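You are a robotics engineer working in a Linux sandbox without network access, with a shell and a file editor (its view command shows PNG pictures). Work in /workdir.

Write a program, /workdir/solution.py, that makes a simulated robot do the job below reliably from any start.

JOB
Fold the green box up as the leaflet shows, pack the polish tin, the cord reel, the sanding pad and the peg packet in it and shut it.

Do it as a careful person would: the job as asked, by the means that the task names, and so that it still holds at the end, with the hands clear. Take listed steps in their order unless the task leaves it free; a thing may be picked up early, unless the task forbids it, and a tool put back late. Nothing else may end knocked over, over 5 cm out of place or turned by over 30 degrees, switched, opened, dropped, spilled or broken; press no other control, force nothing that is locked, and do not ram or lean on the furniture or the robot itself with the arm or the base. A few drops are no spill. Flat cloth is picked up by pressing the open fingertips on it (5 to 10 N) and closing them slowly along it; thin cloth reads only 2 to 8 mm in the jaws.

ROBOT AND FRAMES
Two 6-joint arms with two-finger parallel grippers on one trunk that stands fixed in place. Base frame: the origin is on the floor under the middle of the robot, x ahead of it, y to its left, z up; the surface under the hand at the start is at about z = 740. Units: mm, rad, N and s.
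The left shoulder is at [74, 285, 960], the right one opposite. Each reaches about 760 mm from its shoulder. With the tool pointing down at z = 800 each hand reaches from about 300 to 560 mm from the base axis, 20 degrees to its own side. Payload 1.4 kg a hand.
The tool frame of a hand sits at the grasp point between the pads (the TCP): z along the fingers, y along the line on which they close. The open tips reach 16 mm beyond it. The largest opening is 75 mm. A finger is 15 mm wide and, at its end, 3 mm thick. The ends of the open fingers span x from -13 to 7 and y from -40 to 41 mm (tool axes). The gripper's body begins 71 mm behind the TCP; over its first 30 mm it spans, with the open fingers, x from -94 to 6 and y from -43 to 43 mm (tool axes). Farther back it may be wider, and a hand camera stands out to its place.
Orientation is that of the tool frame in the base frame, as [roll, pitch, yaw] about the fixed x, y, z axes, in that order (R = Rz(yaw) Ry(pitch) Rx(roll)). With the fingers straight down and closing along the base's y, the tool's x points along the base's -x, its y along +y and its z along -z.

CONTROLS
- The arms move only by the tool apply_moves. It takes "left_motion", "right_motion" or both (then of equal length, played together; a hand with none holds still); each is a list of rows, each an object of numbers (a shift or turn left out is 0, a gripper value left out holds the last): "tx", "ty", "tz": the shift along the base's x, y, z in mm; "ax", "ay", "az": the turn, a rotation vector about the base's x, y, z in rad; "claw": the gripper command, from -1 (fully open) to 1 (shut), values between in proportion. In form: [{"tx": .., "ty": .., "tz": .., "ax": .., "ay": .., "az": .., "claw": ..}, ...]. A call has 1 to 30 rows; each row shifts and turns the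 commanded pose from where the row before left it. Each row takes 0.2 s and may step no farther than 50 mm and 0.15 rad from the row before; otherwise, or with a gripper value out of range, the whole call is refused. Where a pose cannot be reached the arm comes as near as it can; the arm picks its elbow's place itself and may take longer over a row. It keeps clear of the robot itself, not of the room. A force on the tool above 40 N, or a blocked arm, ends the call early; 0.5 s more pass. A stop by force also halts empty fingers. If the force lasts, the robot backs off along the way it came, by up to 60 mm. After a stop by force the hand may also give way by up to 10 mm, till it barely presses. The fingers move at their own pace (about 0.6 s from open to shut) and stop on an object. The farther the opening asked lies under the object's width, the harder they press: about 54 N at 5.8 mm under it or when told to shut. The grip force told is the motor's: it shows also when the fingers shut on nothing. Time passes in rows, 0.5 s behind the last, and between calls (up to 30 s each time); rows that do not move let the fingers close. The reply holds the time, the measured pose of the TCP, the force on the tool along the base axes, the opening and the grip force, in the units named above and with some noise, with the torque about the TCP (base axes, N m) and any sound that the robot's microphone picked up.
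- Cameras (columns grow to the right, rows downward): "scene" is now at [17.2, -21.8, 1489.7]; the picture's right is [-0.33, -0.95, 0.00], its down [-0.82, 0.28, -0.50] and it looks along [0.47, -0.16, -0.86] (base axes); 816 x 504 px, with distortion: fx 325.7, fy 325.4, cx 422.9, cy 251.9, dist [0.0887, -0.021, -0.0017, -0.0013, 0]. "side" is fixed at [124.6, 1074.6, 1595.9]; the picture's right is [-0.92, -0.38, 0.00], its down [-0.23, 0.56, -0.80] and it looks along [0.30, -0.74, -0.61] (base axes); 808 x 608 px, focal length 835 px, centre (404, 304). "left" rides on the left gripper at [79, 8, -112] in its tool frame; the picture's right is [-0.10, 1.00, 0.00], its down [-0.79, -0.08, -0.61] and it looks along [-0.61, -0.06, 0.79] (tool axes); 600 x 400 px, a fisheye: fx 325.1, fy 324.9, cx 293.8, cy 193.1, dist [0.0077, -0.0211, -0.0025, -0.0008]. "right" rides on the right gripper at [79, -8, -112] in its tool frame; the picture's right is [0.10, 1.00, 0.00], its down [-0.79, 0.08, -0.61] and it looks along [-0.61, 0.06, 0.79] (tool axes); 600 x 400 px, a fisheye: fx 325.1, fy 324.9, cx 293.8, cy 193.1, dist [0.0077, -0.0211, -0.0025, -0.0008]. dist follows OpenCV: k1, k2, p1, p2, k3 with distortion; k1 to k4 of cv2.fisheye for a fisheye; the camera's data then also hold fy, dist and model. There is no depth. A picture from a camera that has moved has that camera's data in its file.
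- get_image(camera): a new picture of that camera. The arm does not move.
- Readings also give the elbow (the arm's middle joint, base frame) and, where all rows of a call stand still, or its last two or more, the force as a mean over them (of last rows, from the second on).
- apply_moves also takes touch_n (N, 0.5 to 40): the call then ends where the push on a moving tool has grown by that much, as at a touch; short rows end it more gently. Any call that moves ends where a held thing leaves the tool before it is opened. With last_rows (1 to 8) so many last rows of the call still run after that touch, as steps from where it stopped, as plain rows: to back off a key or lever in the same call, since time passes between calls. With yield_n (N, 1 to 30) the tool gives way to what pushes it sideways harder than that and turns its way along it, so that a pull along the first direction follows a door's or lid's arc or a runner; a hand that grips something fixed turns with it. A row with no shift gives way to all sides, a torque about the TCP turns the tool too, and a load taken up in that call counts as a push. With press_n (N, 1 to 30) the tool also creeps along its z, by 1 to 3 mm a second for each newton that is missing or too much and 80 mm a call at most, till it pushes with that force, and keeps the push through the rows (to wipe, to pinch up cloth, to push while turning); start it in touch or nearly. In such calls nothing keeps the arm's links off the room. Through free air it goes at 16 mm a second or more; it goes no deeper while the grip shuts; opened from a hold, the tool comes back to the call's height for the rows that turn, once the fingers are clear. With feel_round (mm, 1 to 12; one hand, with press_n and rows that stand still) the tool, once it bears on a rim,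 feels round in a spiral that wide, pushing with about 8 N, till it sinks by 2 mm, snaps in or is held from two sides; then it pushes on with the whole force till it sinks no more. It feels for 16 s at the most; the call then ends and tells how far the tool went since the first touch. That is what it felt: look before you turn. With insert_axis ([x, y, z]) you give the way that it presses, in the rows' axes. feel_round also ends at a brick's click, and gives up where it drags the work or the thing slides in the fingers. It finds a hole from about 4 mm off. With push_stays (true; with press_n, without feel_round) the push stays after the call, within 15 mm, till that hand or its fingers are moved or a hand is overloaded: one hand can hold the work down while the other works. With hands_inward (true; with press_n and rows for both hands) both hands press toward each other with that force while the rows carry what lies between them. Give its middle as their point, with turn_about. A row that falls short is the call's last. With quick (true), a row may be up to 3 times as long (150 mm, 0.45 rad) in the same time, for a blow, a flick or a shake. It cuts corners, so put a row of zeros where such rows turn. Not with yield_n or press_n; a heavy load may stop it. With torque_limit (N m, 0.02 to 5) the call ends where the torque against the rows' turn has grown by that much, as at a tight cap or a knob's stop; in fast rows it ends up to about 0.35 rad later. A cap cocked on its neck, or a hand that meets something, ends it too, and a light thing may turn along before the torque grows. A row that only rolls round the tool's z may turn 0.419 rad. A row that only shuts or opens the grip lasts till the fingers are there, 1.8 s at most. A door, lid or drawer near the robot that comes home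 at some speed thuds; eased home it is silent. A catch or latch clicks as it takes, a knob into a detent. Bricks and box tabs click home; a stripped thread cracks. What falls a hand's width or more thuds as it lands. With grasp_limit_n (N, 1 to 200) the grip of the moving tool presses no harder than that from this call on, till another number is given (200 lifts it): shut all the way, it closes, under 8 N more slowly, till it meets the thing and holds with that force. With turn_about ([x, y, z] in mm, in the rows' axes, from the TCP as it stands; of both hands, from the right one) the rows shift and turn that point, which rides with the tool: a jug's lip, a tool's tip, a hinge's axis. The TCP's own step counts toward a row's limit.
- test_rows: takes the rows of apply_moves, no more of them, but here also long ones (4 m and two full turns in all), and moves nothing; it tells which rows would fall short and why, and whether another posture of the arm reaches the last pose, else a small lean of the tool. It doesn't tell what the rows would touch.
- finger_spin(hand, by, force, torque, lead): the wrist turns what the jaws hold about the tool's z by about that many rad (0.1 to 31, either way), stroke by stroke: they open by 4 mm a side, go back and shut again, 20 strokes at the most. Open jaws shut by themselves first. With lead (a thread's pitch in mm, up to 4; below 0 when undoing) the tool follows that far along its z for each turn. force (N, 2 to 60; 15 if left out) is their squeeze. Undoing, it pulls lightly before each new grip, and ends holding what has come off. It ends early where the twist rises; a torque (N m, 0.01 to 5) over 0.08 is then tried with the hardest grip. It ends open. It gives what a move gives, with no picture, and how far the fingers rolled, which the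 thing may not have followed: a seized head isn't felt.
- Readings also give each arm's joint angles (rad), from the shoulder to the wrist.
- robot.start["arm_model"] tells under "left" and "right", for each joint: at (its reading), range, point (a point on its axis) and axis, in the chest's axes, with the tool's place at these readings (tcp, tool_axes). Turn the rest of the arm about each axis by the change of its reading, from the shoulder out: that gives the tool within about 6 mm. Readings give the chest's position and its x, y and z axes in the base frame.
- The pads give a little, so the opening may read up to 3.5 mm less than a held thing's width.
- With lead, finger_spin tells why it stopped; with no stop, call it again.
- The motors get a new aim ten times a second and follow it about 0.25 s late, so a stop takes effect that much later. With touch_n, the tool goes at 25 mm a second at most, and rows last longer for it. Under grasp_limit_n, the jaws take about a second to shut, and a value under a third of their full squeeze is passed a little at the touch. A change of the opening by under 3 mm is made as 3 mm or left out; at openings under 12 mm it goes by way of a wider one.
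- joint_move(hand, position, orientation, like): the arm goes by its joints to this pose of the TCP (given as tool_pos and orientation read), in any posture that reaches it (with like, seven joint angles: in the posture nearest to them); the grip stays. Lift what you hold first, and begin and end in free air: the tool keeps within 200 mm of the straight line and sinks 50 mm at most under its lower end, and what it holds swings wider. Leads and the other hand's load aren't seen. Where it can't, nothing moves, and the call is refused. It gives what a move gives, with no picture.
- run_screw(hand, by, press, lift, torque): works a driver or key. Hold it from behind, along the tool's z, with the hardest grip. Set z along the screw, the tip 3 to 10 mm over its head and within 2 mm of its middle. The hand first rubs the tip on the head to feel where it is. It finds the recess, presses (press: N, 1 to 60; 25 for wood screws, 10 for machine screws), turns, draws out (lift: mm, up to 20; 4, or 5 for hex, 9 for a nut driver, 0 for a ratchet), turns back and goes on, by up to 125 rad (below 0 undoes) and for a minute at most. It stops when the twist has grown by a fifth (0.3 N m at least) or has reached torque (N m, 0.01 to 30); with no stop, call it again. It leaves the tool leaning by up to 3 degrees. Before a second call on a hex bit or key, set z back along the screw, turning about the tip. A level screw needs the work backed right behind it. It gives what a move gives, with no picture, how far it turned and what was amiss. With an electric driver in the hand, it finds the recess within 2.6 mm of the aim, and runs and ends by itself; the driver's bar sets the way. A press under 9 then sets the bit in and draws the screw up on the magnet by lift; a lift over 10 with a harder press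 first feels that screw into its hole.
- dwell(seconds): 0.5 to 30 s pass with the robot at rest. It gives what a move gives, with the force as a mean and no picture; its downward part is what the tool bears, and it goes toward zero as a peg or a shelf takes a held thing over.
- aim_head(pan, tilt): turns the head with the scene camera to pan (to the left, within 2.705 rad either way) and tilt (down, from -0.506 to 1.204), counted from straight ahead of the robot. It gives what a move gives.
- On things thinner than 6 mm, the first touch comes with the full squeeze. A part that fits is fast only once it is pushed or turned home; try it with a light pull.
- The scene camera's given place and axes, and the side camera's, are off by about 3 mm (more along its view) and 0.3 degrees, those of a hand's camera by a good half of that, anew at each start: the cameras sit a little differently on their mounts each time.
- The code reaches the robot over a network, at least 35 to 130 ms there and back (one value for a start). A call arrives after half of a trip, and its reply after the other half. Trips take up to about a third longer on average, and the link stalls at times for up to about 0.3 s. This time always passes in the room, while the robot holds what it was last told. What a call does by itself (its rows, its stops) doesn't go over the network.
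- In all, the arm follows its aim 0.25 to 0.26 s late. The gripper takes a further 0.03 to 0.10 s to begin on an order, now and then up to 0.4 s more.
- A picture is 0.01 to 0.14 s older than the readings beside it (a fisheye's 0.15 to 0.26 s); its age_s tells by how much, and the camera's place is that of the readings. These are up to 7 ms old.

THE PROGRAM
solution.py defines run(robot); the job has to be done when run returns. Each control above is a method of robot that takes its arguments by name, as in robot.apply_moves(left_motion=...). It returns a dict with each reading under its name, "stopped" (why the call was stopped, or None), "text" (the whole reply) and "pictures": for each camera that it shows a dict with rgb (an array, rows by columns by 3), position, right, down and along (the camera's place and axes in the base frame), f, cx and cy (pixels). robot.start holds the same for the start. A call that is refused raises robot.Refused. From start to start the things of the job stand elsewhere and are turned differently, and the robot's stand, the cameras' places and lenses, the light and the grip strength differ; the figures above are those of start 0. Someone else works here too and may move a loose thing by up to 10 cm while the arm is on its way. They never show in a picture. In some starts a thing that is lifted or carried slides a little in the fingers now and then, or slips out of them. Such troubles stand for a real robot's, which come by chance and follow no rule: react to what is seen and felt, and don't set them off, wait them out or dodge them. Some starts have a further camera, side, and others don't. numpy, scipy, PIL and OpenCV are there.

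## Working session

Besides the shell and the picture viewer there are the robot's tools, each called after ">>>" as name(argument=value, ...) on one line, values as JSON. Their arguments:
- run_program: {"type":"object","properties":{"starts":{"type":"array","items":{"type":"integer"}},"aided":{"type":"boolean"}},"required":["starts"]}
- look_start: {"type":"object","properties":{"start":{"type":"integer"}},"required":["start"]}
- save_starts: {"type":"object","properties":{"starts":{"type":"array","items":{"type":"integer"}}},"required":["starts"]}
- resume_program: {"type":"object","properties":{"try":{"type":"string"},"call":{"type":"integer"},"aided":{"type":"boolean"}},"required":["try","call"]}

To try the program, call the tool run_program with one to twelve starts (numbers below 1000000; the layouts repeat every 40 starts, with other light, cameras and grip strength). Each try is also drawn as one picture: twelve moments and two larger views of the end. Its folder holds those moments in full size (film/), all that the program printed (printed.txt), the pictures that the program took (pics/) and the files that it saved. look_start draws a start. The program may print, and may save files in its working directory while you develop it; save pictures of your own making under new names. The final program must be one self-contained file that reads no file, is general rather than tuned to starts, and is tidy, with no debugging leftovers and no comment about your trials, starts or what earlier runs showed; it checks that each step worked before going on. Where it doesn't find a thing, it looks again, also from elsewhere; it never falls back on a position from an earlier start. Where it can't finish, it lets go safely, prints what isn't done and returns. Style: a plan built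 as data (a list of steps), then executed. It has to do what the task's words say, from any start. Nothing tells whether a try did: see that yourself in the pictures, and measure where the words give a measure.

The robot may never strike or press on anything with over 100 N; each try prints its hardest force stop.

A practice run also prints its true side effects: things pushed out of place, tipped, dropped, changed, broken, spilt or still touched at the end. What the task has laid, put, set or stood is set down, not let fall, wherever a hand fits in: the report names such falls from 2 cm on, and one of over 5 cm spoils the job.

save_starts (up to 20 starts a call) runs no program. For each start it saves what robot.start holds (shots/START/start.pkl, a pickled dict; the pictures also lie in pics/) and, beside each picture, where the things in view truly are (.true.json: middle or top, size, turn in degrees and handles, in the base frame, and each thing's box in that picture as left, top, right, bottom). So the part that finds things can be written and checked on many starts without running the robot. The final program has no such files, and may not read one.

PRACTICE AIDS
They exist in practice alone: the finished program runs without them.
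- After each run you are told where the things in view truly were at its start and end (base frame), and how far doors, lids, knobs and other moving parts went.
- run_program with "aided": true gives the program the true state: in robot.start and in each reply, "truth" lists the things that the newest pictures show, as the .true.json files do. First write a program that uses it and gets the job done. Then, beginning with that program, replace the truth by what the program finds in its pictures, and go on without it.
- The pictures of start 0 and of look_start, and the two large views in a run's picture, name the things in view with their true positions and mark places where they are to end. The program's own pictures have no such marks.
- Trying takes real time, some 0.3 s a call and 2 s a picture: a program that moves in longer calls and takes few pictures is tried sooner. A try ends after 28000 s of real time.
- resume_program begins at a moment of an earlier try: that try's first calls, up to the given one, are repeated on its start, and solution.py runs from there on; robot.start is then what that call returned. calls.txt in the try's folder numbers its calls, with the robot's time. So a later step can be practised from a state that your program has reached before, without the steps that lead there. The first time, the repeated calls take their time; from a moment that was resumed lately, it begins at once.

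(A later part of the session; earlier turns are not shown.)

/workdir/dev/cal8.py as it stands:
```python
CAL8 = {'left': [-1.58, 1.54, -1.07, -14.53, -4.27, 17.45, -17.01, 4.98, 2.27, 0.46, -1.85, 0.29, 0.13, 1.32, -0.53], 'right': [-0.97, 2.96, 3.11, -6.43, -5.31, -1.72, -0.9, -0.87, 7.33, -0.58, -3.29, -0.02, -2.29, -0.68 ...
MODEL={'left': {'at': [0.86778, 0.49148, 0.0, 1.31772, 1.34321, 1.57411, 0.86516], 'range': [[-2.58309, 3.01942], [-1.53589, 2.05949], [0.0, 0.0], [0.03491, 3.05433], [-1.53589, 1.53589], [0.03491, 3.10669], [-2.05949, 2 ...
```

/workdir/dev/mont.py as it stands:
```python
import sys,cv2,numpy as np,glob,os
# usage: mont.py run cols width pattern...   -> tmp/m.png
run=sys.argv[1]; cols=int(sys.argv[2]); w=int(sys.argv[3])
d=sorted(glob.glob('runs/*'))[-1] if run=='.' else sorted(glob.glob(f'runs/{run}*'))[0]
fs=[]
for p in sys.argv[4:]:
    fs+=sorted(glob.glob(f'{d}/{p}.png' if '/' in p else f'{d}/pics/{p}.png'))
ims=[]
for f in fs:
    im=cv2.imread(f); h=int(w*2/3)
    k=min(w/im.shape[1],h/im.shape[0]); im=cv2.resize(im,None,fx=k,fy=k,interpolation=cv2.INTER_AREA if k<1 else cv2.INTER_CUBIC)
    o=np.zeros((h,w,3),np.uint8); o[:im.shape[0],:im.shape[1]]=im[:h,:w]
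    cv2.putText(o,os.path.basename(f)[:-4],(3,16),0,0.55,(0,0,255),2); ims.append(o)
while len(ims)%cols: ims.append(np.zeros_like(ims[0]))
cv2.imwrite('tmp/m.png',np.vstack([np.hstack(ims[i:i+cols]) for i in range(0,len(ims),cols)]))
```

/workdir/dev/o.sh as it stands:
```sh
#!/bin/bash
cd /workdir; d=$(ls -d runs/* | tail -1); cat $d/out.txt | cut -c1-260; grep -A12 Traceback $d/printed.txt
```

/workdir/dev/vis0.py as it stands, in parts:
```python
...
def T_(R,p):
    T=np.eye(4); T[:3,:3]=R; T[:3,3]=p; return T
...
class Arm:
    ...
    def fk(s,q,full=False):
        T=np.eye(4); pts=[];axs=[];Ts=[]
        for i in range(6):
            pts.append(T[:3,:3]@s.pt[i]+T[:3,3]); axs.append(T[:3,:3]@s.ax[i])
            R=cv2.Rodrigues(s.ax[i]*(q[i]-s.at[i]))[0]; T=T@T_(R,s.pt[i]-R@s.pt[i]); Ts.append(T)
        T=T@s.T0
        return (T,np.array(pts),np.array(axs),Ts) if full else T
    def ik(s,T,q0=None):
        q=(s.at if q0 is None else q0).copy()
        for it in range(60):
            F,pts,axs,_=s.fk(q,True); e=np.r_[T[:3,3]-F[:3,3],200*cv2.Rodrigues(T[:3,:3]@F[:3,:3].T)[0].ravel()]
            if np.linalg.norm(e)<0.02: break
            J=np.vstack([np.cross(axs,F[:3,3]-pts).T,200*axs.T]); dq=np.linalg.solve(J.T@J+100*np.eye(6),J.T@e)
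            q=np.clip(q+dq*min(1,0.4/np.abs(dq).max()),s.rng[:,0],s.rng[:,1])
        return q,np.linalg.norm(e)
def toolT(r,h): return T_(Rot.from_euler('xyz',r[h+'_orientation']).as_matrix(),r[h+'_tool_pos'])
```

>>> resume_program(try="017_start8", call=52, aided=true)

```text
start 8: the program ran to its end; ended at 106 s after 50 calls; force stops 0; side effects: none; picture: runs/020_start8/film.png
truly, at the start (base frame, mm): green box middle [384.0, -27.0, 741.0], turned 3.0 degrees; polish tin middle [382.0, -286.0, 750.0], turned 178.0 degrees; green box inside top [384.0, -25.0, 743.0], turned 3.0 degrees; cord reel middle [547.0, -278.0, 751.0], turned 79.0 degrees; sanding pad middle [291.0, -368.0, 750.0], turned -25.0 degrees; peg packet middle [245.0, -227.0, 750.0], turned 78.0 degrees; green box left side middle [274.0, -32.0, 741.0], turned to 0.0 degrees (shut 90.0, open 0.0); green box left back ear middle [269.0, 78.0, 741.0], turned to 0.0 degrees (shut 90.0, open 0.0); green box left front ear middle [280.0, -145.0, 741.0], turned to -0.0 degrees (shut 90.0, open 0.0); green box back wall middle [379.0, 84.0, 741.0], turned to -0.0 degrees (shut 90.0, open 0.0); green box front wall middle [390.0, -138.0, 741.0], turned to -0.0 degrees (shut 90.0, open 0.0); green box wall top middle [391.0, -165.0, 741.0], turned to -0.0 degrees (shut 90.0, open 0.0); green box left lid wing middle [273.0, 187.0, 741.0], turned to 0.0 degrees (shut 90.0, open 0.0); green box inner wall middle [393.0, -192.0, 741.0], turned to 0.0 degrees (shut 90.0, open 0.0); green box right side middle [495.0, -21.0, 741.0], turned to 0.0 degrees (shut 90.0, open 0.0); green box lid middle [374.0, 189.0, 741.0], turned to 0.0 degrees (shut 90.0, open 0.0)
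truly, at the end (base frame, mm): green box middle [416.0, -25.0, 741.0], turned 5.0 degrees; polish tin middle [382.0, -286.0, 750.0], turned 178.0 degrees; green box inside top [415.0, -23.0, 743.0], turned 5.0 degrees; cord reel middle [547.0, -278.0, 751.0], turned 79.0 degrees; sanding pad middle [291.0, -368.0, 750.0], turned -25.0 degrees; peg packet middle [245.0, -227.0, 750.0], turned 78.0 degrees; green box left side middle [313.0, -34.0, 759.0], turned to 45.7 degrees (shut 90.0, open 0.0); green box left front ear middle [323.0, -146.0, 759.0], turned to 0.0 degrees (shut 90.0, open 0.0); green box left back ear middle [303.0, 75.0, 759.0], turned to 0.1 degrees (shut 90.0, open 0.0); green box front wall middle [426.0, -135.0, 742.0], turned to 0.1 degrees (shut 90.0, open 0.0); green box back wall middle [406.0, 85.0, 742.0], turned to 0.0 degrees (shut 90.0, open 0.0); green box wall top middle [428.0, -163.0, 742.0], turned to -0.0 degrees (shut 90.0, open 0.0); green box inner wall middle [430.0, -190.0, 742.0], turned to -0.0 degrees (shut 90.0, open 0.0); green box right side middle [526.0, -15.0, 742.0], turned to 0.1 degrees (shut 90.0, open 0.0); green box left lid wing middle [296.0, 184.0, 742.0], turned to 0.1 degrees (shut 90.0, open 0.0); green box right front ear middle [536.0, -127.0, 742.0], turned to 0.2 degrees (shut 90.0, open 0.0)
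truly, parts that move: green box left side turns from 90 (shut) to 0 (open) degrees: 0 at the start, 0 to 87.8 on the way, 45.7 at the end; green box left back ear turns from 90 (shut) to 0 (open) degrees: 0 at the start, 0 to 0.1 on the way, 0.1 at the end; green box left front ear turns from 90 (shut) to 0 (open) degrees: -0 at the start, -0 to -0 on the way, 0 at the end; green box back wall turns from 90 (shut) to 0 (open) degrees: -0 at the start, -0 to 0.1 on the way, 0 at the end; green box front wall turns from 90 (shut) to 0 (open) degrees: -0 at the start, -0 to 0.1 on the way, 0.1 at the end; green box wall top turns from 90 (shut) to 0 (open) degrees: -0 at the start, -0 to -0 on the way, -0 at the end; green box left lid wing turns from 90 (shut) to 0 (open) degrees: 0 at the start, 0 to 0.1 on the way, 0.1 at the end; green box inner wall turns from 90 (shut) to 0 (open) degrees: 0 at the start, 0 to 0 on the way, -0 at the end
```

```bash
cd /workdir; dev/o.sh
```

```text
     t 55.0 box [379.0, -28.0, 741.0] 3.0 0 {'left side': 87.8}
[13]  r tip=[-116.4   -5.     0.3] lag=[-11.   -2.1  -6. ] F=[3.2 0.4 2.9] open=74.7  
    released t 59.7 box [386.0, -28.0, 741.0] 4.0 0 {'left side': 45.7}
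[16]  r tip=[-93.   -3.3  13.2] lag=[  0.8  -3.4 -32.4] F=[-3.4 -0.4 13.2] open=74.4  
     t 63.5 box [386.0, -28.0, 741.0] 4.0 0 {'left side': 45.7}
[18]  r tip=[-91.2  -3.1  12.1] lag=[  4.5  -3.8 -34.3] F=[ 0.3  2.6 11.4] open=62.4  
     t 64.5 box [388.0, -27.0, 741.0] 4.0 0 {'left side': 46.2}
[20]  r tip=[-91.8  -3.   10.4] lag=[ 10.5  -3.8 -35.4] F=[-0.8  3.  12.5] open=48.6  
     t 65.8 box [395.0, -26.0, 741.0] 4.0 0 {'left side': 45.2}
[22]  r tip=[-91.7  -3.2  10.2] lag=[ 15.9  -3.7 -38.1] F=[-2.   1.8 14.4] open=42.0  
     t 66.8 box [398.0, -25.0, 741.0] 5.0 0 {'left side': 45.5}
[24]  r tip=[-92.   -3.2  11.3] lag=[ 21.6  -3.9 -42.2] F=[ 1.2  4.5 14.9] open=39.9  
     t 68.6 box [398.0, -25.0, 741.0] 5.0 0 {'left side': 47.9}
    released t 71.8 box [401.0, -26.0, 741.0] 5.0 0 {'left side': 45.7}
[32]  r tip=[-79.1  -3.9  13.2] lag=[  1.3  -2.9 -34.3] F=[-3.9 -2.1 12.4] open=74.1  
     t 75.2 box [402.0, -26.0, 741.0] 5.0 0 {'left side': 45.7}
[34]  r tip=[-76.6  -4.   12.3] lag=[  5.3  -3.  -36.9] F=[1.3 2.7 9.2] open=60.0  
     t 76.3 box [404.0, -25.0, 741.0] 5.0 0 {'left side': 45.8}
[36]  r tip=[-77.6  -3.9  10. ] lag=[ 12.8  -3.3 -38.1] F=[-4.2  0.2 14.9] open=47.1  
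     t 77.5 box [411.0, -24.0, 741.0] 5.0 0 {'left side': 44.3}
[38]  r tip=[-77.1  -4.   10.5] lag=[ 18.9  -3.3 -42.2] F=[ 0.6  5.8 14.4] open=42.0  
     t 78.5 box [413.0, -24.0, 741.0] 5.0 0 {'left side': 45.1}
[40]  r tip=[-77.1  -4.2  11.5] lag=[ 25.2  -3.2 -46.7] F=[-5.4  0.2 15.8] open=40.5  
     t 79.9 box [413.0, -24.0, 741.0] 5.0 0 {'left side': 47.8}
    released t 83.8 box [416.0, -25.0, 741.0] 5.0 0 {'left side': 45.7}
    clear t 85.0 box [416.0, -25.0, 741.0] 5.0 0 {'left side': 45.7}
     t 105.6 box [416.0, -25.0, 741.0] 5.0 0 {'left side': 45.7}
```

```bash
cd /workdir; cat > dev/rig.py <<'E'
import numpy as np, cv2, pickle, time
from scipy.spatial.transform import Rotation as Rot
inv=np.linalg.inv
def A(*a): return np.array(a,float)
def rv(v): return cv2.Rodrigues(np.asarray(v,float))[0]
def logr(R): return Rot.from_matrix(R).as_rotvec()
def rx(d): return rv([np.radians(d),0,0])
def ry(d): return rv([0,np.radians(d),0])
def rz(d): return rv([0,0,np.radians(d)])
DOWN=np.diag([-1.,1,-1])
KP=A(72,72,72,16,16,8)
KNOWN=('time:','left_','right_','chest','head pan','left joints allow','right joints allow','taken','stops so far')
def lean(az,tilt,spin=0):
    a=np.radians(az); return rv(np.radians(tilt)*A(np.sin(a),-np.cos(a),0))@rz(spin)@DOWN
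def boxT(x,y,deg): return T_(rz(deg),A(x,y,740))
def flat(x,y,deg): return T_(rz(deg),A(x,y,0))
class K:
    def __init__(s,p,R,o=None,F=(0,0,0),tip=(-3,0,16),n=None,clamp=False):
        s.p=np.asarray(p,float); s.R=R; s.o=o; s.F=np.asarray(F,float); s.tip=np.asarray(tip,float); s.n=n; s.clamp=clamp
class Rig:
    def __init__(s,robot,state):
        s.r=robot; s.last={}; s.truth={}; s.n=state.get('n',0); s.note(robot.start)
        s.cal={h:np.array(v) for h,v in state['cal'].items()}; s.B=np.array(state['B'])
        s.arm={h:Arm(MODEL[h]) for h in s.cal}
        s.cmd={h:np.array(state['cmd'][h]) if 'cmd' in state else s.read(h) for h in s.cal}
        s.o=dict(state.get('o',{h:75. for h in s.cal}))
    def mark(s,name):
        st=dict(n=s.n,cal={h:v.tolist() for h,v in s.cal.items()},B=s.B.tolist(),cmd={h:v.tolist() for h,v in s.cmd.items()},o={h:float(v) for h,v in s.o.items()})
        open(f'mark_{name}.txt','w').write(repr(st)); s.p('MARK',name,s.n)
    def p(s,*a):
        np.set_printoptions(precision=1, suppress=True, linewidth=200)
        with open('out.txt','a') as f: print(*a,file=f)
    def note(s,r):
        s.last={**s.last,**r}
        for t in r.get('truth') or []: s.truth[t['name'].replace('green box ','')]=t
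        for l in r['text'].split('\n'):
            if not any(l.startswith(k) for k in KNOWN): s.p(f'  [{s.n}] TEXT',l[:200])
        return r
    def call(s,name,**k):
        s.n+=1; return s.note(getattr(s.r,name)(**k))
    def wait(s,t): return s.call('dwell',seconds=t)
    def pic(s,cam): return s.call('get_image',camera=cam)['pictures'][cam]
    def read(s,h): return toolT(s.last,h)
    def opening(s,h): return s.last[h+'_opening']
    def q(s,h): return s.arm[h].ik(s.read(h),np.array(s.last[h+'_joint angles'])[s.arm[h].k])[0]
    def parts(s,h):
        x=s.cal[h]; c=A(400,0,800); R=rv(x[9:12]/200)
        return T_(R,c-R@c+x[6:9]),T_(np.eye(3),x[12:15]),x[:6]/200
    def true(s,h):
        L,Rr,dq=s.parts(h); return L@s.arm[h].fk(s.q(h)+dq)@Rr
    def tip(s,h,W=None,tip=(-3,0,16)): return (inv(s.B if W is None else W)@s.true(h)@np.r_[tip,1])[:3]
    def aim(s,h,k,W,q0):
        L,Rr,dq=s.parts(h); T=W@T_(k.R,k.p-k.R@k.tip)
        q,e=s.arm[h].ik(inv(L)@T@inv(Rr),q0)
        if e>1: s.p('UNREACH',h,k.p,round(e),q*57.3)
        Tt,pts,axs,_=s.arm[h].fk(q,True)
        push=np.cross(axs,(Tt@np.r_[k.tip,1])[:3]-pts)@(W[:3,:3]@k.F)/1000/KP
        return s.arm[h].fk(q+push-dq),q
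    def rows(s,h,keys,W,step,turn):
        out=[]; T0=s.cmd[h]; q=s.q(h); o0=s.o[h]
        for k in keys:
            T,q=s.aim(h,k,W,q); d=T[:3,3]-T0[:3,3]; w=logr(T[:3,:3]@T0[:3,:3].T)
            n=max(k.n or 1,int(np.ceil(max(np.linalg.norm(d)/step,np.linalg.norm(w)/turn))))
            for i in range(n):
                row=dict(zip(('tx','ty','tz','ax','ay','az'),map(float,np.r_[d,w]/n)))
                if k.clamp: row['claw']=1.
                elif k.o is not None: row['claw']=float(np.clip(1-(o0+(k.o-o0)*(i+1)/n)/37.5,-1,1))
                out.append(row)
            T0=T
            if k.o is not None: o0=k.o
        s.cmd[h]=T0; s.o[h]=o0
        return out
    def go(s,keys,W=None,step=20,turn=0.12,**kw):
        W=s.B if W is None else W
        rows={h:s.rows(h,k if isinstance(k,list) else [k],W,step,turn) for h,k in keys.items()}
        m=max(len(r) for r in rows.values())
        for r in rows.values(): r+=[{'tx':0.}]*(m-len(r))
        for i in range(0,m,30):
            r=s.call('apply_moves',**{h+'_motion':v[i:i+30] for h,v in rows.items()},**kw)
            if r['stopped'] or 'out of reach' in r['text']:
                s.p('   SHORT/STOP',r['stopped'])
                for h in rows: s.cmd[h]=s.read(h)
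                return False
        return True
    def show(s,h,tag='',W=None,tip=(-3,0,16)):
        W=s.B if W is None else W; R=W[:3,:3].T
        s.p(f"[{s.n}] {tag} {h[0]} tip={s.tip(h,W,tip)} F={R@s.last[h+'_wrist_force']} open={s.last[h+'_opening']}")
    def look(s,cam,tag=''):
        s.pic(cam); b=s.truth.get('green box',{})
        s.p(f'   [{s.n}]',tag,'t',s.last['time'],b.get('centre'),b.get('yaw'),b.get('tilt'),' '.join(f"{k}={t['now']:.0f}" for k,t in s.truth.items() if 'now' in t and abs(t['now'])>1.5))
    def locate(s):
        """box pose from the truth of the panels that lie flat or whose pivots are on the base"""
        s.pic('scene'); b=s.truth['green box']; c=np.array(b['centre'][:2]); yaw=b['yaw']
        s.B=boxT(c[0],c[1],yaw)
    def ang(s,name): return s.truth[name]['now']
E
cat > dev/prim.py <<'E'
def straddle(side,d,z,roll,o,D=0,pitch=0,n=None,clamp=False,push=0):
    R=rx(pitch)@lean(180,roll,90*side)
    return K((d,0,z),R,o,(push,0,-D),(-3,np.sign(R[0,1])*o/2,16),n,clamp)
def crease(g,h,W,L,name,side,pitch=0,last=22,hold=0,over=30):
    def S(*a,**k): return straddle(side,*a,**{**k,'pitch':pitch+k.get('pitch',0)})
    def go(*keys,**kw): return g.go({h:list(keys)},W,**kw)
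    def log(tag): g.pic(h); g.p(f'   [{g.n}] {tag} open={g.opening(h)} {name}={g.ang(name)} tip={g.tip(h,W)}')
    D=20; d=min(24,68-L); o=min(75,L+d+8)
    go(S(d,65,-2.5,o),step=40); go(S(d,8,-2.5,o),S(d,3,-2.5,o,n=2),S(d,3,-2.5,o,D,n=3))
    go(S(d,3,-2.5,L+d,D,n=3,clamp=True),grasp_limit_n=16); log('clamped')
    c=g.opening(h)
    go(*[S(d,3,r,c-r*.15,D,n=2,clamp=True) for r in (8,18,28)]); log('rolled')
    g.o[h]=g.opening(h); go(S(d,3,28,o,10,n=3),S(d,3,-2.5,o,10),S(d,3,-2.5,o,D)); log('rest')
    go(S(d,3,-2.5,g.opening(h)-12,D,n=3,clamp=True),grasp_limit_n=18)
    for i in range(8):
        c=g.opening(h)
        if c<5: break
        go(S(d*min(1,c/50),3,-2.5,max(3,c-8),D,pitch=12*(-1)**i,n=4,clamp=True)); log('wiggle')
    x=g.tip(h,W)[0]; W=W@flat(x,0,0)
    go(S(1.4,3,0,2.8,8,n=3,clamp=True),grasp_limit_n=200); go(S(1.4,4,over,2.8,8,n=6,clamp=True)); log('over')
    if hold: g.wait(hold); log('held')
    g.o[h]=3; go(S(1.4,4,0,2.8,5,n=4,clamp=True),S(1.4,3,0,40,3,n=4),S(1.4,55,0,40)); log('rest')
    if not last: return
    d=min(L+2,68-L*np.cos(np.radians(g.ang(name))))
    go(S(d,55,0,75),S(d,6,0,75),S(d,3,0,75,15,n=3)); log('straddled')
    go(S(d,3,0,d+4,15,n=3),S(d,3,22,d-2,15,n=3)); log('up')
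    for c in np.linspace(d-2,last,4)[1:]: go(S(d,3,22,c,18,n=3)); log('down')
    go(S(d,3,22,75,10,n=6),S(d,55,0,75)); log('rest')
E
cat > dev/e8.py <<'E'
STATE=dict(cal=CAL8,B=boxT(384,-27,2.8))
def park(g,h): g.go({h:K((250,400 if h=='left' else -400,950),DOWN,75)},np.eye(4),step=45)
def run(robot):
    g=Rig(robot,STATE)
    park(g,'left')
    crease(g,'right',g.B@flat(-86.5,-30,0),48,'left side',1,last=22)
    g.locate(); g.look('right'); g.mark('a')
    crease(g,'right',g.B@flat(86.5,-40,180),48,'right side',-1,last=0,hold=30)
    g.locate(); g.look('right'); g.mark('b')
E
cat > dev/mk.sh <<'E'
#!/bin/bash
# mk.sh eN [run mark]
cd /workdir; sed -n '1,$p' dev/vis0.py > solution.py; cat dev/rig.py dev/cal8.py dev/prim.py dev/$1.py >> solution.py
if [ -n "$2" ]; then f=$(ls runs/$2*/mark_$3.txt); echo "STATE=$(cat $f)" >> solution.py; ls -d runs/$2*; cut -c1-12 $f; fi
python3 -m py_compile solution.py
E
dev/mk.sh e8
```

```text
(no output)
```

>>> run_program(starts=[8], aided=true)

```text
start 8: the program ran to its end; ended at 101 s after 69 calls; force stops 0; side effects: none; picture: runs/021_start8/film.png
truly, at the start (base frame, mm): green box middle [384.0, -27.0, 741.0], turned 3.0 degrees; polish tin middle [382.0, -286.0, 750.0], turned 178.0 degrees; green box inside top [384.0, -25.0, 743.0], turned 3.0 degrees; cord reel middle [547.0, -278.0, 751.0], turned 79.0 degrees; sanding pad middle [291.0, -368.0, 750.0], turned -25.0 degrees; peg packet middle [245.0, -227.0, 750.0], turned 78.0 degrees; green box left side middle [274.0, -32.0, 741.0], turned to 0.0 degrees (shut 90.0, open 0.0); green box left back ear middle [269.0, 78.0, 741.0], turned to 0.0 degrees (shut 90.0, open 0.0); green box left front ear middle [280.0, -145.0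, 741.0], turned to -0.0 degrees (shut 90.0, open 0.0); green box back wall middle [379.0, 84.0, 741.0], turned to -0.0 degrees (shut 90.0, open 0.0); green box front wall middle [390.0, -138.0, 741.0], turned to -0.0 degrees (shut 90.0, open 0.0); green box wall top middle [391.0, -165.0, 741.0], turned to -0.0 degrees (shut 90.0, open 0.0); green box left lid wing middle [273.0, 187.0, 741.0], turned to 0.0 degrees (shut 90.0, open 0.0); green box inner wall middle [393.0, -192.0, 741.0], turned to 0.0 degrees (shut 90.0, open 0.0); green box right side middle [495.0, -21.0, 741.0], turned to 0.0 degrees (shut 90.0, open 0.0); green box lid middle [374.0, 189.0, 741.0], turned to 0.0 degrees (shut 90.0, open 0.0)
truly, at the end (base frame, mm): green box middle [382.0, -30.0, 741.0], turned 4.0 degrees; polish tin middle [382.0, -286.0, 750.0], turned 178.0 degrees; green box inside top [381.0, -29.0, 743.0], turned 4.0 degrees; cord reel middle [547.0, -278.0, 751.0], turned 79.0 degrees; sanding pad middle [291.0, -368.0, 750.0], turned -25.0 degrees; peg packet middle [245.0, -227.0, 750.0], turned 78.0 degrees; green box right side middle [476.0, -23.0, 764.0], turned to 69.1 degrees (shut 90.0, open 0.0); green box right front ear middle [485.0, -136.0, 764.0], turned to -0.6 degrees (shut 90.0, open 0.0); green box front wall middle [390.0, -141.0, 742.0], turned to 0.8 degrees (shut 90.0, open 0.0); green box wall top middle [392.0, -168.0, 742.0], turned to 0.2 degrees (shut 90.0, open 0.0); green box right back ear middle [468.0, 87.0, 764.0], turned to 0.2 degrees (shut 90.0, open 0.0); green box inner wall middle [393.0, -195.0, 743.0], turned to -0.0 degrees (shut 90.0, open 0.0); green box back wall middle [374.0, 80.0, 741.0], turned to -0.0 degrees (shut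 90.0, open 0.0); green box left side middle [284.0, -37.0, 763.0], turned to 62.8 degrees (shut 90.0, open 0.0); green box left front ear middle [292.0, -149.0, 763.0], turned to 0.1 degrees (shut 90.0, open 0.0); green box left back ear middle [276.0, 73.0, 763.0], turned to 0.0 degrees (shut 90.0, open 0.0)
truly, parts that move: green box left side turns from 90 (shut) to 0 (open) degrees: 0 at the start, 0 to 115.4 on the way, 62.8 at the end; green box left back ear turns from 90 (shut) to 0 (open) degrees: 0 at the start, 0 to 0 on the way, 0 at the end; green box left front ear turns from 90 (shut) to 0 (open) degrees: -0 at the start, -0 to 0.2 on the way, 0.1 at the end; green box back wall turns from 90 (shut) to 0 (open) degrees: -0 at the start, -1.9 to 0.1 on the way, -0 at the end; green box front wall turns from 90 (shut) to 0 (open) degrees: -0 at the start, -0 to 2.3 on the way, 0.8 at the end; green box wall top turns from 90 (shut) to 0 (open) degrees: -0 at the start, -0 to 0.2 on the way, 0.2 at the end; green box left lid wing turns from 90 (shut) to 0 (open) degrees: 0 at the start, 0 to 0 on the way, 0 at the end; green box inner wall turns from 90 (shut) to 0 (open) degrees: 0 at the start, 0 to 0 on the way, -0 at the end
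```

```bash
cd /workdir; dev/o.sh
```

```text
   [5] clamped open=66.3 left side=0.0 tip=[-17.86  -1.13  -0.8 ]
   [7] rolled open=53.1 left side=13.6 tip=[-9.2 -0.4 13.8]
   [9] rest open=75.0 left side=13.6 tip=[-24.8  -1.6  -1.1]
   [12] wiggle open=61.5 left side=18.4 tip=[-20.1  -2.    0.9]
   [14] wiggle open=56.4 left side=21.7 tip=[-20.9  -4.1   0. ]
   [16] wiggle open=49.5 left side=33.0 tip=[-20.6  -4.1   1.9]
   [18] wiggle open=40.5 left side=43.5 tip=[-18.3  -5.1   0.4]
   [20] wiggle open=26.1 left side=61.7 tip=[-13.8  -5.6   1.6]
   [22] wiggle open=3.3 left side=88.0 tip=[-4.2 -4.7  0.2]
   [25] over open=3.3 left side=113.6 tip=[ 2.3 -3.4  3.2]
   [27] rest open=39.9 left side=58.6 tip=[-17.9  -3.6  53.3]
   [29] straddled open=75.0 left side=58.6 tip=[ 1.6 -2.9  0.4]
   [31] up open=39.9 left side=102.9 tip=[18.  -2.7  8.8]
   [33] down open=33.9 left side=110.0 tip=[20.2 -2.4  7.4]
   [35] down open=29.4 left side=114.6 tip=[20.7 -2.8  6.9]
   [37] down open=22.8 left side=115.4 tip=[19.3 -2.8  5.9]
   [39] rest open=75.0 left side=63.9 tip=[ 5.9 -0.6 53.3]
   [41]  t 43.1 [385.0, -26.0, 741.0] 3.0 0 left side=64
MARK a 41
   [45] clamped open=66.9 right side=0.5 tip=[-14.8   1.2  -2. ]
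   [47] rolled open=54.3 right side=14.3 tip=[-4.9  1.6 13. ]
   [49] rest open=74.4 right side=14.3 tip=[-20.    0.6  -1.8]
UNREACH right [20.  0.  3.] 4 [ 36.5  87.2  15.6  85.8  97.9 -55.9]
   [52] wiggle open=53.7 right side=20.5 tip=[-17.9   0.6  -0.4]
   [54] wiggle open=46.8 right side=26.9 tip=[-19.7  -0.2   2.3]
   [56] wiggle open=41.1 right side=30.7 tip=[-20.4  -0.9   0.4]
   [58] wiggle open=36.0 right side=43.3 tip=[-18.    1.2   2.5]
   [60] wiggle open=3.0 right side=85.5 tip=[-0.9  2.3 -1.1]
   [63] over open=2.4 right side=115.6 tip=[2.9 2.6 3. ]
   [65] held open=2.1 right side=117.2 tip=[4.1 4.  2.2]
   [67] rest open=39.6 right side=69.1 tip=[-16.8   0.9  51.2]
   [69]  t 101.2 [382.0, -30.0, 741.0] 4.0 0 left side=63 right side=69
MARK b 69
```

```bash
cd /workdir; cat > dev/e9.py <<'E'
def park(g,h): g.go({h:K((250,400 if h=='left' else -400,950),DOWN,75)},np.eye(4),step=45)
def refold(g,h,W,name,side,hold,over=28):
    def S(*a,**k): return straddle(side,*a,**k)
    def go(*keys,**kw): return g.go({h:list(keys)},W,**kw)
    def log(tag): g.pic(h); g.p(f'   [{g.n}] {tag} t={g.last["time"]} open={g.opening(h)} {name}={g.ang(name)} tip={g.tip(h,W)}')
    go(S(8,55,0,45),S(8,5,0,45),S(8,3,0,45,10,n=2),S(1.4,3,0,2.8,10,n=6),S(1.4,3,0,2.8,8,n=2,clamp=True),S(1.4,4,over,2.8,8,n=6,clamp=True),grasp_limit_n=200)
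    for i in range(int(hold//30)): g.wait(30)
    log('held')
    g.o[h]=3; go(S(1.4,4,0,2.8,5,n=4,clamp=True),S(1.4,3,0,40,3,n=4),S(1.4,55,0,40)); log('rest')
def run(robot):
    g=Rig(robot,STATE)
    park(g,'right'); W=lambda:g.B@flat(-82,230,0)
    crease(g,'left',W(),40,'left lid wing',-1,last=0)
    for hold in (0,0,30,120,300):
        g.locate(); refold(g,'left',W(),'left lid wing',-1,hold)
    for i in range(3): g.wait(30); g.look('left')
    g.mark('c')
E
dev/mk.sh e9 021 b
```

```text
runs/021_start8
{'n': 69, 'c
```

>>> resume_program(try="021_start8", call=69, aided=true)

```text
start 8: the program ran to its end; ended at 722 s after 73 calls; force stops 0; side effects: none; picture: runs/022_start8/film.png
truly, at the start (base frame, mm): green box middle [384.0, -27.0, 741.0], turned 3.0 degrees; polish tin middle [382.0, -286.0, 750.0], turned 178.0 degrees; green box inside top [384.0, -25.0, 743.0], turned 3.0 degrees; cord reel middle [547.0, -278.0, 751.0], turned 79.0 degrees; sanding pad middle [291.0, -368.0, 750.0], turned -25.0 degrees; peg packet middle [245.0, -227.0, 750.0], turned 78.0 degrees; green box left side middle [274.0, -32.0, 741.0], turned to 0.0 degrees (shut 90.0, open 0.0); green box left back ear middle [269.0, 78.0, 741.0], turned to 0.0 degrees (shut 90.0, open 0.0); green box left front ear middle [280.0, -145.0, 741.0], turned to -0.0 degrees (shut 90.0, open 0.0); green box back wall middle [379.0, 84.0, 741.0], turned to -0.0 degrees (shut 90.0, open 0.0); green box front wall middle [390.0, -138.0, 741.0], turned to -0.0 degrees (shut 90.0, open 0.0); green box wall top middle [391.0, -165.0, 741.0], turned to -0.0 degrees (shut 90.0, open 0.0); green box left lid wing middle [273.0, 187.0, 741.0], turned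 to 0.0 degrees (shut 90.0, open 0.0); green box inner wall middle [393.0, -192.0, 741.0], turned to 0.0 degrees (shut 90.0, open 0.0); green box right side middle [495.0, -21.0, 741.0], turned to 0.0 degrees (shut 90.0, open 0.0); green box lid middle [374.0, 189.0, 741.0], turned to 0.0 degrees (shut 90.0, open 0.0)
truly, at the end (base frame, mm): green box middle [388.0, -28.0, 741.0], turned 9.0 degrees; polish tin middle [382.0, -286.0, 750.0], turned 178.0 degrees; green box inside top [388.0, -27.0, 743.0], turned 9.0 degrees; cord reel middle [547.0, -278.0, 751.0], turned 79.0 degrees; sanding pad middle [291.0, -368.0, 750.0], turned -25.0 degrees; peg packet middle [245.0, -227.0, 750.0], turned 78.0 degrees; green box left lid wing middle [266.0, 175.0, 759.0], turned to 67.6 degrees (shut 90.0, open 0.0); green box lid middle [355.0, 185.0, 741.0], turned to -0.0 degrees (shut 90.0, open 0.0); green box left back ear middle [274.0, 66.0, 763.0], turned to -0.0 degrees (shut 90.0, open 0.0); green box lid flap middle [340.0, 285.0, 742.0], turned to 0.4 degrees (shut 90.0, open 0.0); green box back wall middle [371.0, 81.0, 741.0], turned to -0.0 degrees (shut 90.0, open 0.0); green box right lid wing middle [454.0, 204.0, 742.0], turned to 0.9 degrees (shut 90.0, open 0.0); green box right back ear middle [466.0, 95.0, 764.0], turned to 0.1 degrees (shut 90.0, open 0.0); green box left side middle [291.0, -43.0, 763.0], turned to 61.9 degrees (shut 90.0, open 0.0); green box right side middle [483.0, -14.0, 764.0], turned to 67.1 degrees (shut 90.0, open 0.0); green box left front ear middle [308.0, -154.0, 763.0], turned to 0.0 degrees (shut 90.0, open 0.0)
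truly, parts that move: green box left side turns from 90 (shut) to 0 (open) degrees: 0 at the start, 0 to 115.4 on the way, 61.9 at the end; green box left back ear turns from 90 (shut) to 0 (open) degrees: 0 at the start, 0 to 0 on the way, -0 at the end; green box left front ear turns from 90 (shut) to 0 (open) degrees: -0 at the start, -0 to 0.2 on the way, 0 at the end; green box back wall turns from 90 (shut) to 0 (open) degrees: -0 at the start, -1.9 to 0.1 on the way, -0 at the end; green box front wall turns from 90 (shut) to 0 (open) degrees: -0 at the start, -0 to 2.3 on the way, 0.8 at the end; green box wall top turns from 90 (shut) to 0 (open) degrees: -0 at the start, -0 to 0.2 on the way, 0.2 at the end; green box left lid wing turns from 90 (shut) to 0 (open) degrees: 0 at the start, 0 to 114.9 on the way, 67.6 at the end; green box inner wall turns from 90 (shut) to 0 (open) degrees: 0 at the start, 0 to 0 on the way, -0 at the end
```

```bash
cd /workdir; dev/o.sh
```

```text
   [74] clamped open=60.0 left lid wing=0.2 tip=[-14.75   3.51  -0.7 ]
   [76] rolled open=42.0 left lid wing=11.9 tip=[-5.9  2.4 11.4]
   [78] rest open=72.3 left lid wing=11.9 tip=[-24.9   3.1   0.3]
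   [81] wiggle open=48.6 left lid wing=18.8 tip=[-16.8   3.4   1.2]
   [83] wiggle open=45.3 left lid wing=25.1 tip=[-18.    5.    1.8]
   [85] wiggle open=39.9 left lid wing=28.5 tip=[-18.7   5.5   1.3]
   [87] wiggle open=32.7 left lid wing=40.6 tip=[-18.2   7.2   0.9]
   [89] wiggle open=22.8 left lid wing=58.1 tip=[-13.2   5.6   0.8]
   [91] wiggle open=3.0 left lid wing=86.6 tip=[-3.8  7.1  1.7]
   [94] over open=3.3 left lid wing=113.1 tip=[3.  5.3 2.7]
   [96] rest open=39.9 left lid wing=58.0 tip=[-20.9  -0.5  54.8]
   [99] held t=137.7 open=2.4 left lid wing=111.4 tip=[6.9 1.  2.8]
   [101] rest t=140.5 open=39.9 left lid wing=60.0 tip=[-19.3   1.   54.4]
   [104] held t=145.2 open=2.7 left lid wing=110.9 tip=[7.  1.  2.5]
   [106] rest t=148.0 open=39.6 left lid wing=61.1 tip=[-18.5   1.4  54.4]
   [110] held t=183.3 open=2.7 left lid wing=113.4 tip=[2.4 0.8 2.5]
   [112] rest t=186.1 open=40.2 left lid wing=66.8 tip=[-18.7  -0.2  54.8]
   [119] held t=313.6 open=2.1 left lid wing=114.9 tip=[6.2 1.2 2.3]
   [121] rest t=316.4 open=39.9 left lid wing=67.6 tip=[-18.1  -0.7  55.7]
   [134] held t=626.9 open=2.4 left lid wing=114.4 tip=[8.3 0.3 2.6]
   [136] rest t=629.7 open=40.2 left lid wing=67.6 tip=[-19.    0.2  54.9]
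   [138]  t 660.3 [388.0, -28.0, 741.0] 9.0 0 right side=67 left side=62 left lid wing=68
   [140]  t 691.0 [388.0, -28.0, 741.0] 9.0 0 right side=67 left side=62 left lid wing=68
   [142]  t 721.6 [388.0, -28.0, 741.0] 9.0 0 right side=67 left side=62 left lid wing=68
MARK c 142
```

```bash
cd /workdir; cat >> dev/prim.py <<'E'

HINGES={'front wall':('base',(0,-86.5),(-1,0)),'wall top':('front wall',(0,-134.6),(-1,0)),'inner wall':('wall top',(0,-141.4),(-1,0)),
 'back wall':('base',(0,86.5),(1,0)),'lid':('back wall',(0,134.5),(1,0)),'lid flap':('lid',(0,297.5),(1,0))}
for nm,sg in (('left',-1),('right',1)):
    HINGES[nm+' side']=('base',(sg*86.5,0),(0,-sg)); HINGES[nm+' front ear']=(nm+' side',(0,-83.3),(-1,0))
    HINGES[nm+' back ear']=(nm+' side',(0,83.3),(1,0)); HINGES[nm+' lid wing']=('lid',(sg*82,0),(0,-sg))
def panel(name,ang):
    if name=='base': return np.eye(4)
    par,pt,ax=HINGES[name]; R=rv(np.radians(ang.get(name,0))*A(*ax,0)); c=A(*pt,1.4)
    return panel(par,ang)@T_(R,c-R@c)
def at(T,*p): return (T@np.r_[p,1])[:3]
def park(g,h): g.go({h:K((250,400 if h=='left' else -400,950),DOWN,75)},np.eye(4),step=45)
def rise(g,h,z=110):
    T=inv(g.B)@g.true(h); p=at(T,-3,0,16); g.go({h:K((p[0],p[1],z),T[:3,:3])},step=25)
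def hold(g,h,u,v,R,N=15,o=60):
    g.go({h:K((u,v,110),R,o,tip=(5,0,16))},step=40)
    g.go({h:[K((u,v,10),R,tip=(5,0,16)),K((u,v,3),R,tip=(5,0,16),n=2),K((u,v,3),R,F=(0,0,-N),tip=(5,0,16),n=3)]})
def ear(g,h,su,sv,R,theta,top=122,wait=8):
    nm=('left' if su<0 else 'right'); name=nm+(' front ear' if sv<0 else ' back ear')
    def P(a,z=22,off=9):
        T=panel(name,{nm+' side':theta+(8 if 10<a<70 else 0),name:a}); p=at(T,su*(86.5+35),sv*(83.3+45),-off); return K((p[0],p[1],z),R,0)
    g.go({h:P(-25,110)},step=40); g.go({h:P(-25)}); g.look(h,'before')
    g.go({h:[P(a) for a in (0,20,40,60,80,100,top)]},step=8); g.look(h,'pushed'); g.show(h)
    g.wait(wait); g.look(h,'held')
    g.go({h:[P(90),P(55,off=14),P(55,110,14)]},step=15); g.look(h,'rest')
E
cat > dev/e10.py <<'E'
def run(robot):
    g=Rig(robot,STATE)
    rise(g,'right'); g.go({'right':K((0,-200,110),DOWN)},step=40)
    hold(g,'left',0,60,lean(-90,25,90))
    for su,th in ((-1,63),(1,69)):
        ear(g,'right',su,-1,lean(90,15,-90),th)
    g.pic('side'); rise(g,'left'); g.go({'left':K((0,200,110),DOWN)},step=40); g.locate(); g.mark('d')
    hold(g,'right',0,-50,lean(90,25,-90))
    for su,th in ((-1,63),(1,69)):
        ear(g,'left',su,1,lean(-90,15,90),th)
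    rise(g,'right'); g.go({'right':K((0,-200,110),DOWN),'left':K((0,200,110),DOWN)},step=40); g.locate(); g.pic('side'); g.mark('e')
E
dev/mk.sh e10 021 b
```

```text
runs/021_start8
{'n': 69, 'c
```

>>> resume_program(try="021_start8", call=69, aided=true)

```text
start 8: the program ran to its end; ended at 205 s after 50 calls; force stops 0; side effects: none; picture: runs/023_start8/film.png
truly, at the start (base frame, mm): green box middle [384.0, -27.0, 741.0], turned 3.0 degrees; polish tin middle [382.0, -286.0, 750.0], turned 178.0 degrees; green box inside top [384.0, -25.0, 743.0], turned 3.0 degrees; cord reel middle [547.0, -278.0, 751.0], turned 79.0 degrees; sanding pad middle [291.0, -368.0, 750.0], turned -25.0 degrees; peg packet middle [245.0, -227.0, 750.0], turned 78.0 degrees; green box left side middle [274.0, -32.0, 741.0], turned to 0.0 degrees (shut 90.0, open 0.0); green box left back ear middle [269.0, 78.0, 741.0], turned to 0.0 degrees (shut 90.0, open 0.0); green box left front ear middle [280.0, -145.0, 741.0], turned to -0.0 degrees (shut 90.0, open 0.0); green box back wall middle [379.0, 84.0, 741.0], turned to -0.0 degrees (shut 90.0, open 0.0); green box front wall middle [390.0, -138.0, 741.0], turned to -0.0 degrees (shut 90.0, open 0.0); green box wall top middle [391.0, -165.0, 741.0], turned to -0.0 degrees (shut 90.0, open 0.0); green box left lid wing middle [273.0, 187.0, 741.0], turned to 0.0 degrees (shut 90.0, open 0.0); green box inner wall middle [393.0, -192.0, 741.0], turned to 0.0 degrees (shut 90.0, open 0.0); green box right side middle [495.0, -21.0, 741.0], turned to 0.0 degrees (shut 90.0, open 0.0); green box lid middle [374.0, 189.0, 741.0], turned to 0.0 degrees (shut 90.0, open 0.0)
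truly, at the end (base frame, mm): green box middle [363.0, -17.0, 742.0], turned 3.0 degrees; polish tin middle [382.0, -286.0, 750.0], turned 178.0 degrees; green box inside top [363.0, -16.0, 743.0], turned 3.0 degrees; cord reel middle [547.0, -278.0, 751.0], turned 79.0 degrees; sanding pad middle [291.0, -368.0, 750.0], turned -25.0 degrees; peg packet middle [245.0, -227.0, 750.0], turned 78.0 degrees; green box lid middle [350.0, 199.0, 741.0], turned to 0.0 degrees (shut 90.0, open 0.0); green box inner wall middle [372.0, -182.0, 742.0], turned to -0.0 degrees (shut 90.0, open 0.0); green box wall top middle [371.0, -155.0, 742.0], turned to 0.2 degrees (shut 90.0, open 0.0); green box back wall middle [356.0, 93.0, 741.0], turned to -0.0 degrees (shut 90.0, open 0.0); green box right back ear middle [428.0, 74.0, 774.0], turned to 80.5 degrees (shut 90.0, open 0.0); green box left back ear middle [282.0, 64.0, 776.0], turned to 84.9 degrees (shut 90.0, open 0.0); green box right front ear middle [441.0, -112.0, 773.0], turned to 57.0 degrees (shut 90.0, open 0.0); green box front wall middle [369.0, -128.0, 742.0], turned to 0.2 degrees (shut 90.0, open 0.0); green box right lid wing middle [450.0, 207.0, 742.0], turned to 0.0 degrees (shut 90.0, open 0.0); green box left lid wing middle [250.0, 196.0, 742.0], turned to 0.0 degrees (shut 90.0, open 0.0)
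truly, parts that move: green box left side turns from 90 (shut) to 0 (open) degrees: 0 at the start, 0 to 65.2 on the way, 59.2 at the end; green box left back ear turns from 90 (shut) to 0 (open) degrees: 0 at the start, 0 to 143.7 on the way, 84.9 at the end; green box left front ear turns from 90 (shut) to 0 (open) degrees: -0 at the start, -0 to 122.8 on the way, 57.7 at the end; green box back wall turns from 90 (shut) to 0 (open) degrees: -0 at the start, -0 to 0.2 on the way, -0 at the end; green box front wall turns from 90 (shut) to 0 (open) degrees: -0 at the start, -0 to 0.8 on the way, 0.2 at the end; green box wall top turns from 90 (shut) to 0 (open) degrees: -0 at the start, -0 to 0.2 on the way, 0.2 at the end; green box left lid wing turns from 90 (shut) to 0 (open) degrees: 0 at the start, 0 to 0 on the way, 0 at the end; green box inner wall turns from 90 (shut) to 0 (open) degrees: 0 at the start, 0 to 0 on the way, -0 at the end
```

```bash
cd /workdir; dev/o.sh; python3 dev/mont.py . 2 700 '*side'
```

```text
UNREACH right [106.7 -38.8 110. ] 8 [ 32.7  71.4  20.3  88.   89.4 -60.4]
UNREACH left [  0.  60. 110.] 12 [ 25.   25.6 110.3  31.8  67.9 118. ]
UNREACH left [ 0. 60. 10.] 12 [ 25.1  40.2 115.2  12.3  68.  118. ]
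UNREACH left [ 0. 60.  3.] 13 [ 25.1  41.5 115.2  11.   68.  118. ]
UNREACH left [ 0. 60.  3.] 13 [ 25.1  41.5 115.2  11.   68.  118. ]
   [76] before t 117.0 [382.0, -30.0, 741.0] 4.0 0 right side=69 left side=63
   [78] pushed t 121.2 [382.0, -30.0, 741.0] 4.0 0 right side=69 left side=62 left front ear=122
[78]  r tip=[-63.2 -73.5  22.4] F=[-0.9 -1.3 -0.7] open=0.0
   [80] held t 129.8 [381.0, -31.0, 741.0] 4.0 0 right side=69 left side=62 left front ear=123
   [82] rest t 132.5 [381.0, -31.0, 741.0] 4.0 0 right side=69 left side=62 left front ear=72
   [85] before t 135.7 [381.0, -31.0, 741.0] 4.0 0 right side=69 left side=62 left front ear=72
   [87] pushed t 139.9 [381.0, -31.0, 741.0] 4.0 0 right side=67 right front ear=121 left side=62 left front ear=72
[87]  r tip=[ 56.4 -73.6  22.8] F=[-3.4 -1.1  1.2] open=0.0
   [89] held t 148.5 [381.0, -31.0, 741.0] 4.0 0 right side=67 right front ear=121 left side=62 left front ear=72
   [91] rest t 151.1 [381.0, -31.0, 741.0] 4.0 0 right side=67 right front ear=71 left side=62 left front ear=72
UNREACH left [ -3.8  70.1 110. ] 2 [ 24.1  25.  111.2  31.6  66.1 118. ]
MARK d 95
UNREACH left [-127.7  119.7  110. ] 47 [ 35.2  -3.1 139.9  33.8  78.2 118. ]
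UNREACH left [-127.7  119.7   22. ] 48 [ 35.4  14.9 148.2   7.5  78.2 118. ]
   [100] before t 165.2 [373.0, -10.0, 741.0] 5.0 0 right side=69 right front ear=54 left side=65 left front ear=56
UNREACH left [-111.7  128.3   22. ] 33 [ 31.4  16.1 146.1   9.1  77.6 118. ]
UNREACH left [-92.6 129.1  22. ] 24 [ 28.7  18.6 142.2  11.1  77.2 118. ]
UNREACH left [-78.1 124.5  22. ] 20 [ 27.9  20.8 138.6  12.7  77.1 118. ]
UNREACH left [-66.  114.8  22. ] 22 [ 28.2  23.1 134.7  14.2  77.1 118. ]
UNREACH left [-64.5 101.4  22. ] 29 [ 30.2  24.4 132.7  14.6  77.4 118. ]
UNREACH left [-61.3  85.7  22. ] 36 [ 32.2  26.1 129.8  15.3  77.7 118. ]
UNREACH left [-63.5  68.3  22. ] 46 [ 35.   27.3 127.7  15.6  78.1 118. ]
   [102] pushed t 169.3 [373.0, -10.0, 741.0] 5.0 0 right side=69 right front ear=54 left side=60 left front ear=58 left back ear=144
[102]  l tip=[-69.6  74.9  22.3] F=[-1.   0.4  0.1] open=0.0
   [104] held t 177.9 [373.0, -10.0, 741.0] 5.0 0 right side=69 right front ear=54 left side=60 left front ear=58 left back ear=144
UNREACH left [-62.3  93.7  22. ] 32 [ 31.1  25.3 131.2  15.   77.5 118. ]
UNREACH left [-71.4 121.7  22. ] 20 [ 27.6  21.9 136.8  13.5  77.  118. ]
UNREACH left [-71.4 121.7 110. ] 19 [ 27.5   6.9 129.5  35.9  77.  118. ]
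   [106] rest t 180.6 [373.0, -10.0, 741.0] 5.0 0 right side=69 right front ear=54 left side=60 left front ear=58 left back ear=85
   [109] before t 183.8 [373.0, -10.0, 741.0] 5.0 0 right side=69 right front ear=54 left side=60 left front ear=58 left back ear=85
UNREACH left [58.3 68.3 22. ] 7 [ 24.2  43.8  97.3  31.9  76.6 118. ]
   [111] pushed t 187.8 [371.0, -9.0, 741.0] 6.0 0 right side=70 right front ear=56 right back ear=136 left side=60 left front ear=58 left back ear=85
[111]  l tip=[55.4 71.9 21.6] F=[-1.2  2.   0.1] open=0.0
   [113] held t 196.4 [371.0, -9.0, 741.0] 6.0 0 right side=70 right front ear=55 right back ear=137 left side=60 left front ear=58 left back ear=85
   [115] rest t 199.1 [371.0, -9.0, 741.0] 6.0 0 right side=69 right front ear=55 right back ear=81 left side=60 left front ear=58 left back ear=85
MARK e 119
```

```bash
cd /workdir; cat > dev/e11.py <<'E'
def sweep(g,h,W,R,r,name,angs,off=4):
    def P(a,rr=r,o=off,F=(0,0,0)):
        a=np.radians(a); return K((-rr*np.cos(a)-o*np.sin(a),0,1.4+rr*np.sin(a)-o*np.cos(a)),R,0,F=F)
    g.go({h:K((-55,0,90),R,0)},W,step=40); g.go({h:[K((-55,0,20),R),P(50)]},W)
    for a in angs:
        s=np.radians(a); g.go({h:[P(a-10),P(a,F=(4*np.sin(s),0,4*np.cos(s)))]},W,step=5); g.show(h,a,W); g.look(h)
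    g.wait(10); g.go({h:[P(120),P(80),P(50,o=15),K((-55,0,90),R)]},W,step=10); g.look(h,'rest')
def run(robot):
    g=Rig(robot,STATE)
    rise(g,'right'); g.go({'right':K((-100,-150,110),DOWN)},step=40)
    hold(g,'left',30,50,lean(-90,25,-90),N=18)
    sweep(g,'right',g.B@flat(-86.5,-50,0),lean(90,20,0),35,'left side',(80,100,120,140,160))
    g.pic('side'); rise(g,'left'); g.go({'left':K((0,200,110),DOWN)},step=40); g.locate(); g.mark('d')
    crease(g,'left',g.B@flat(82,230,180),40,'right lid wing',1,last=0)
    g.locate(); hold(g,'right',0,110,lean(90,30,90),N=18)
    sweep(g,'left',g.B@flat(82,250,180),lean(90,20,180),30,'right lid wing',(80,100,120,140,160))
    g.pic('side')
E
dev/mk.sh e11 021 b
```

```text
runs/021_start8
{'n': 69, 'c
```

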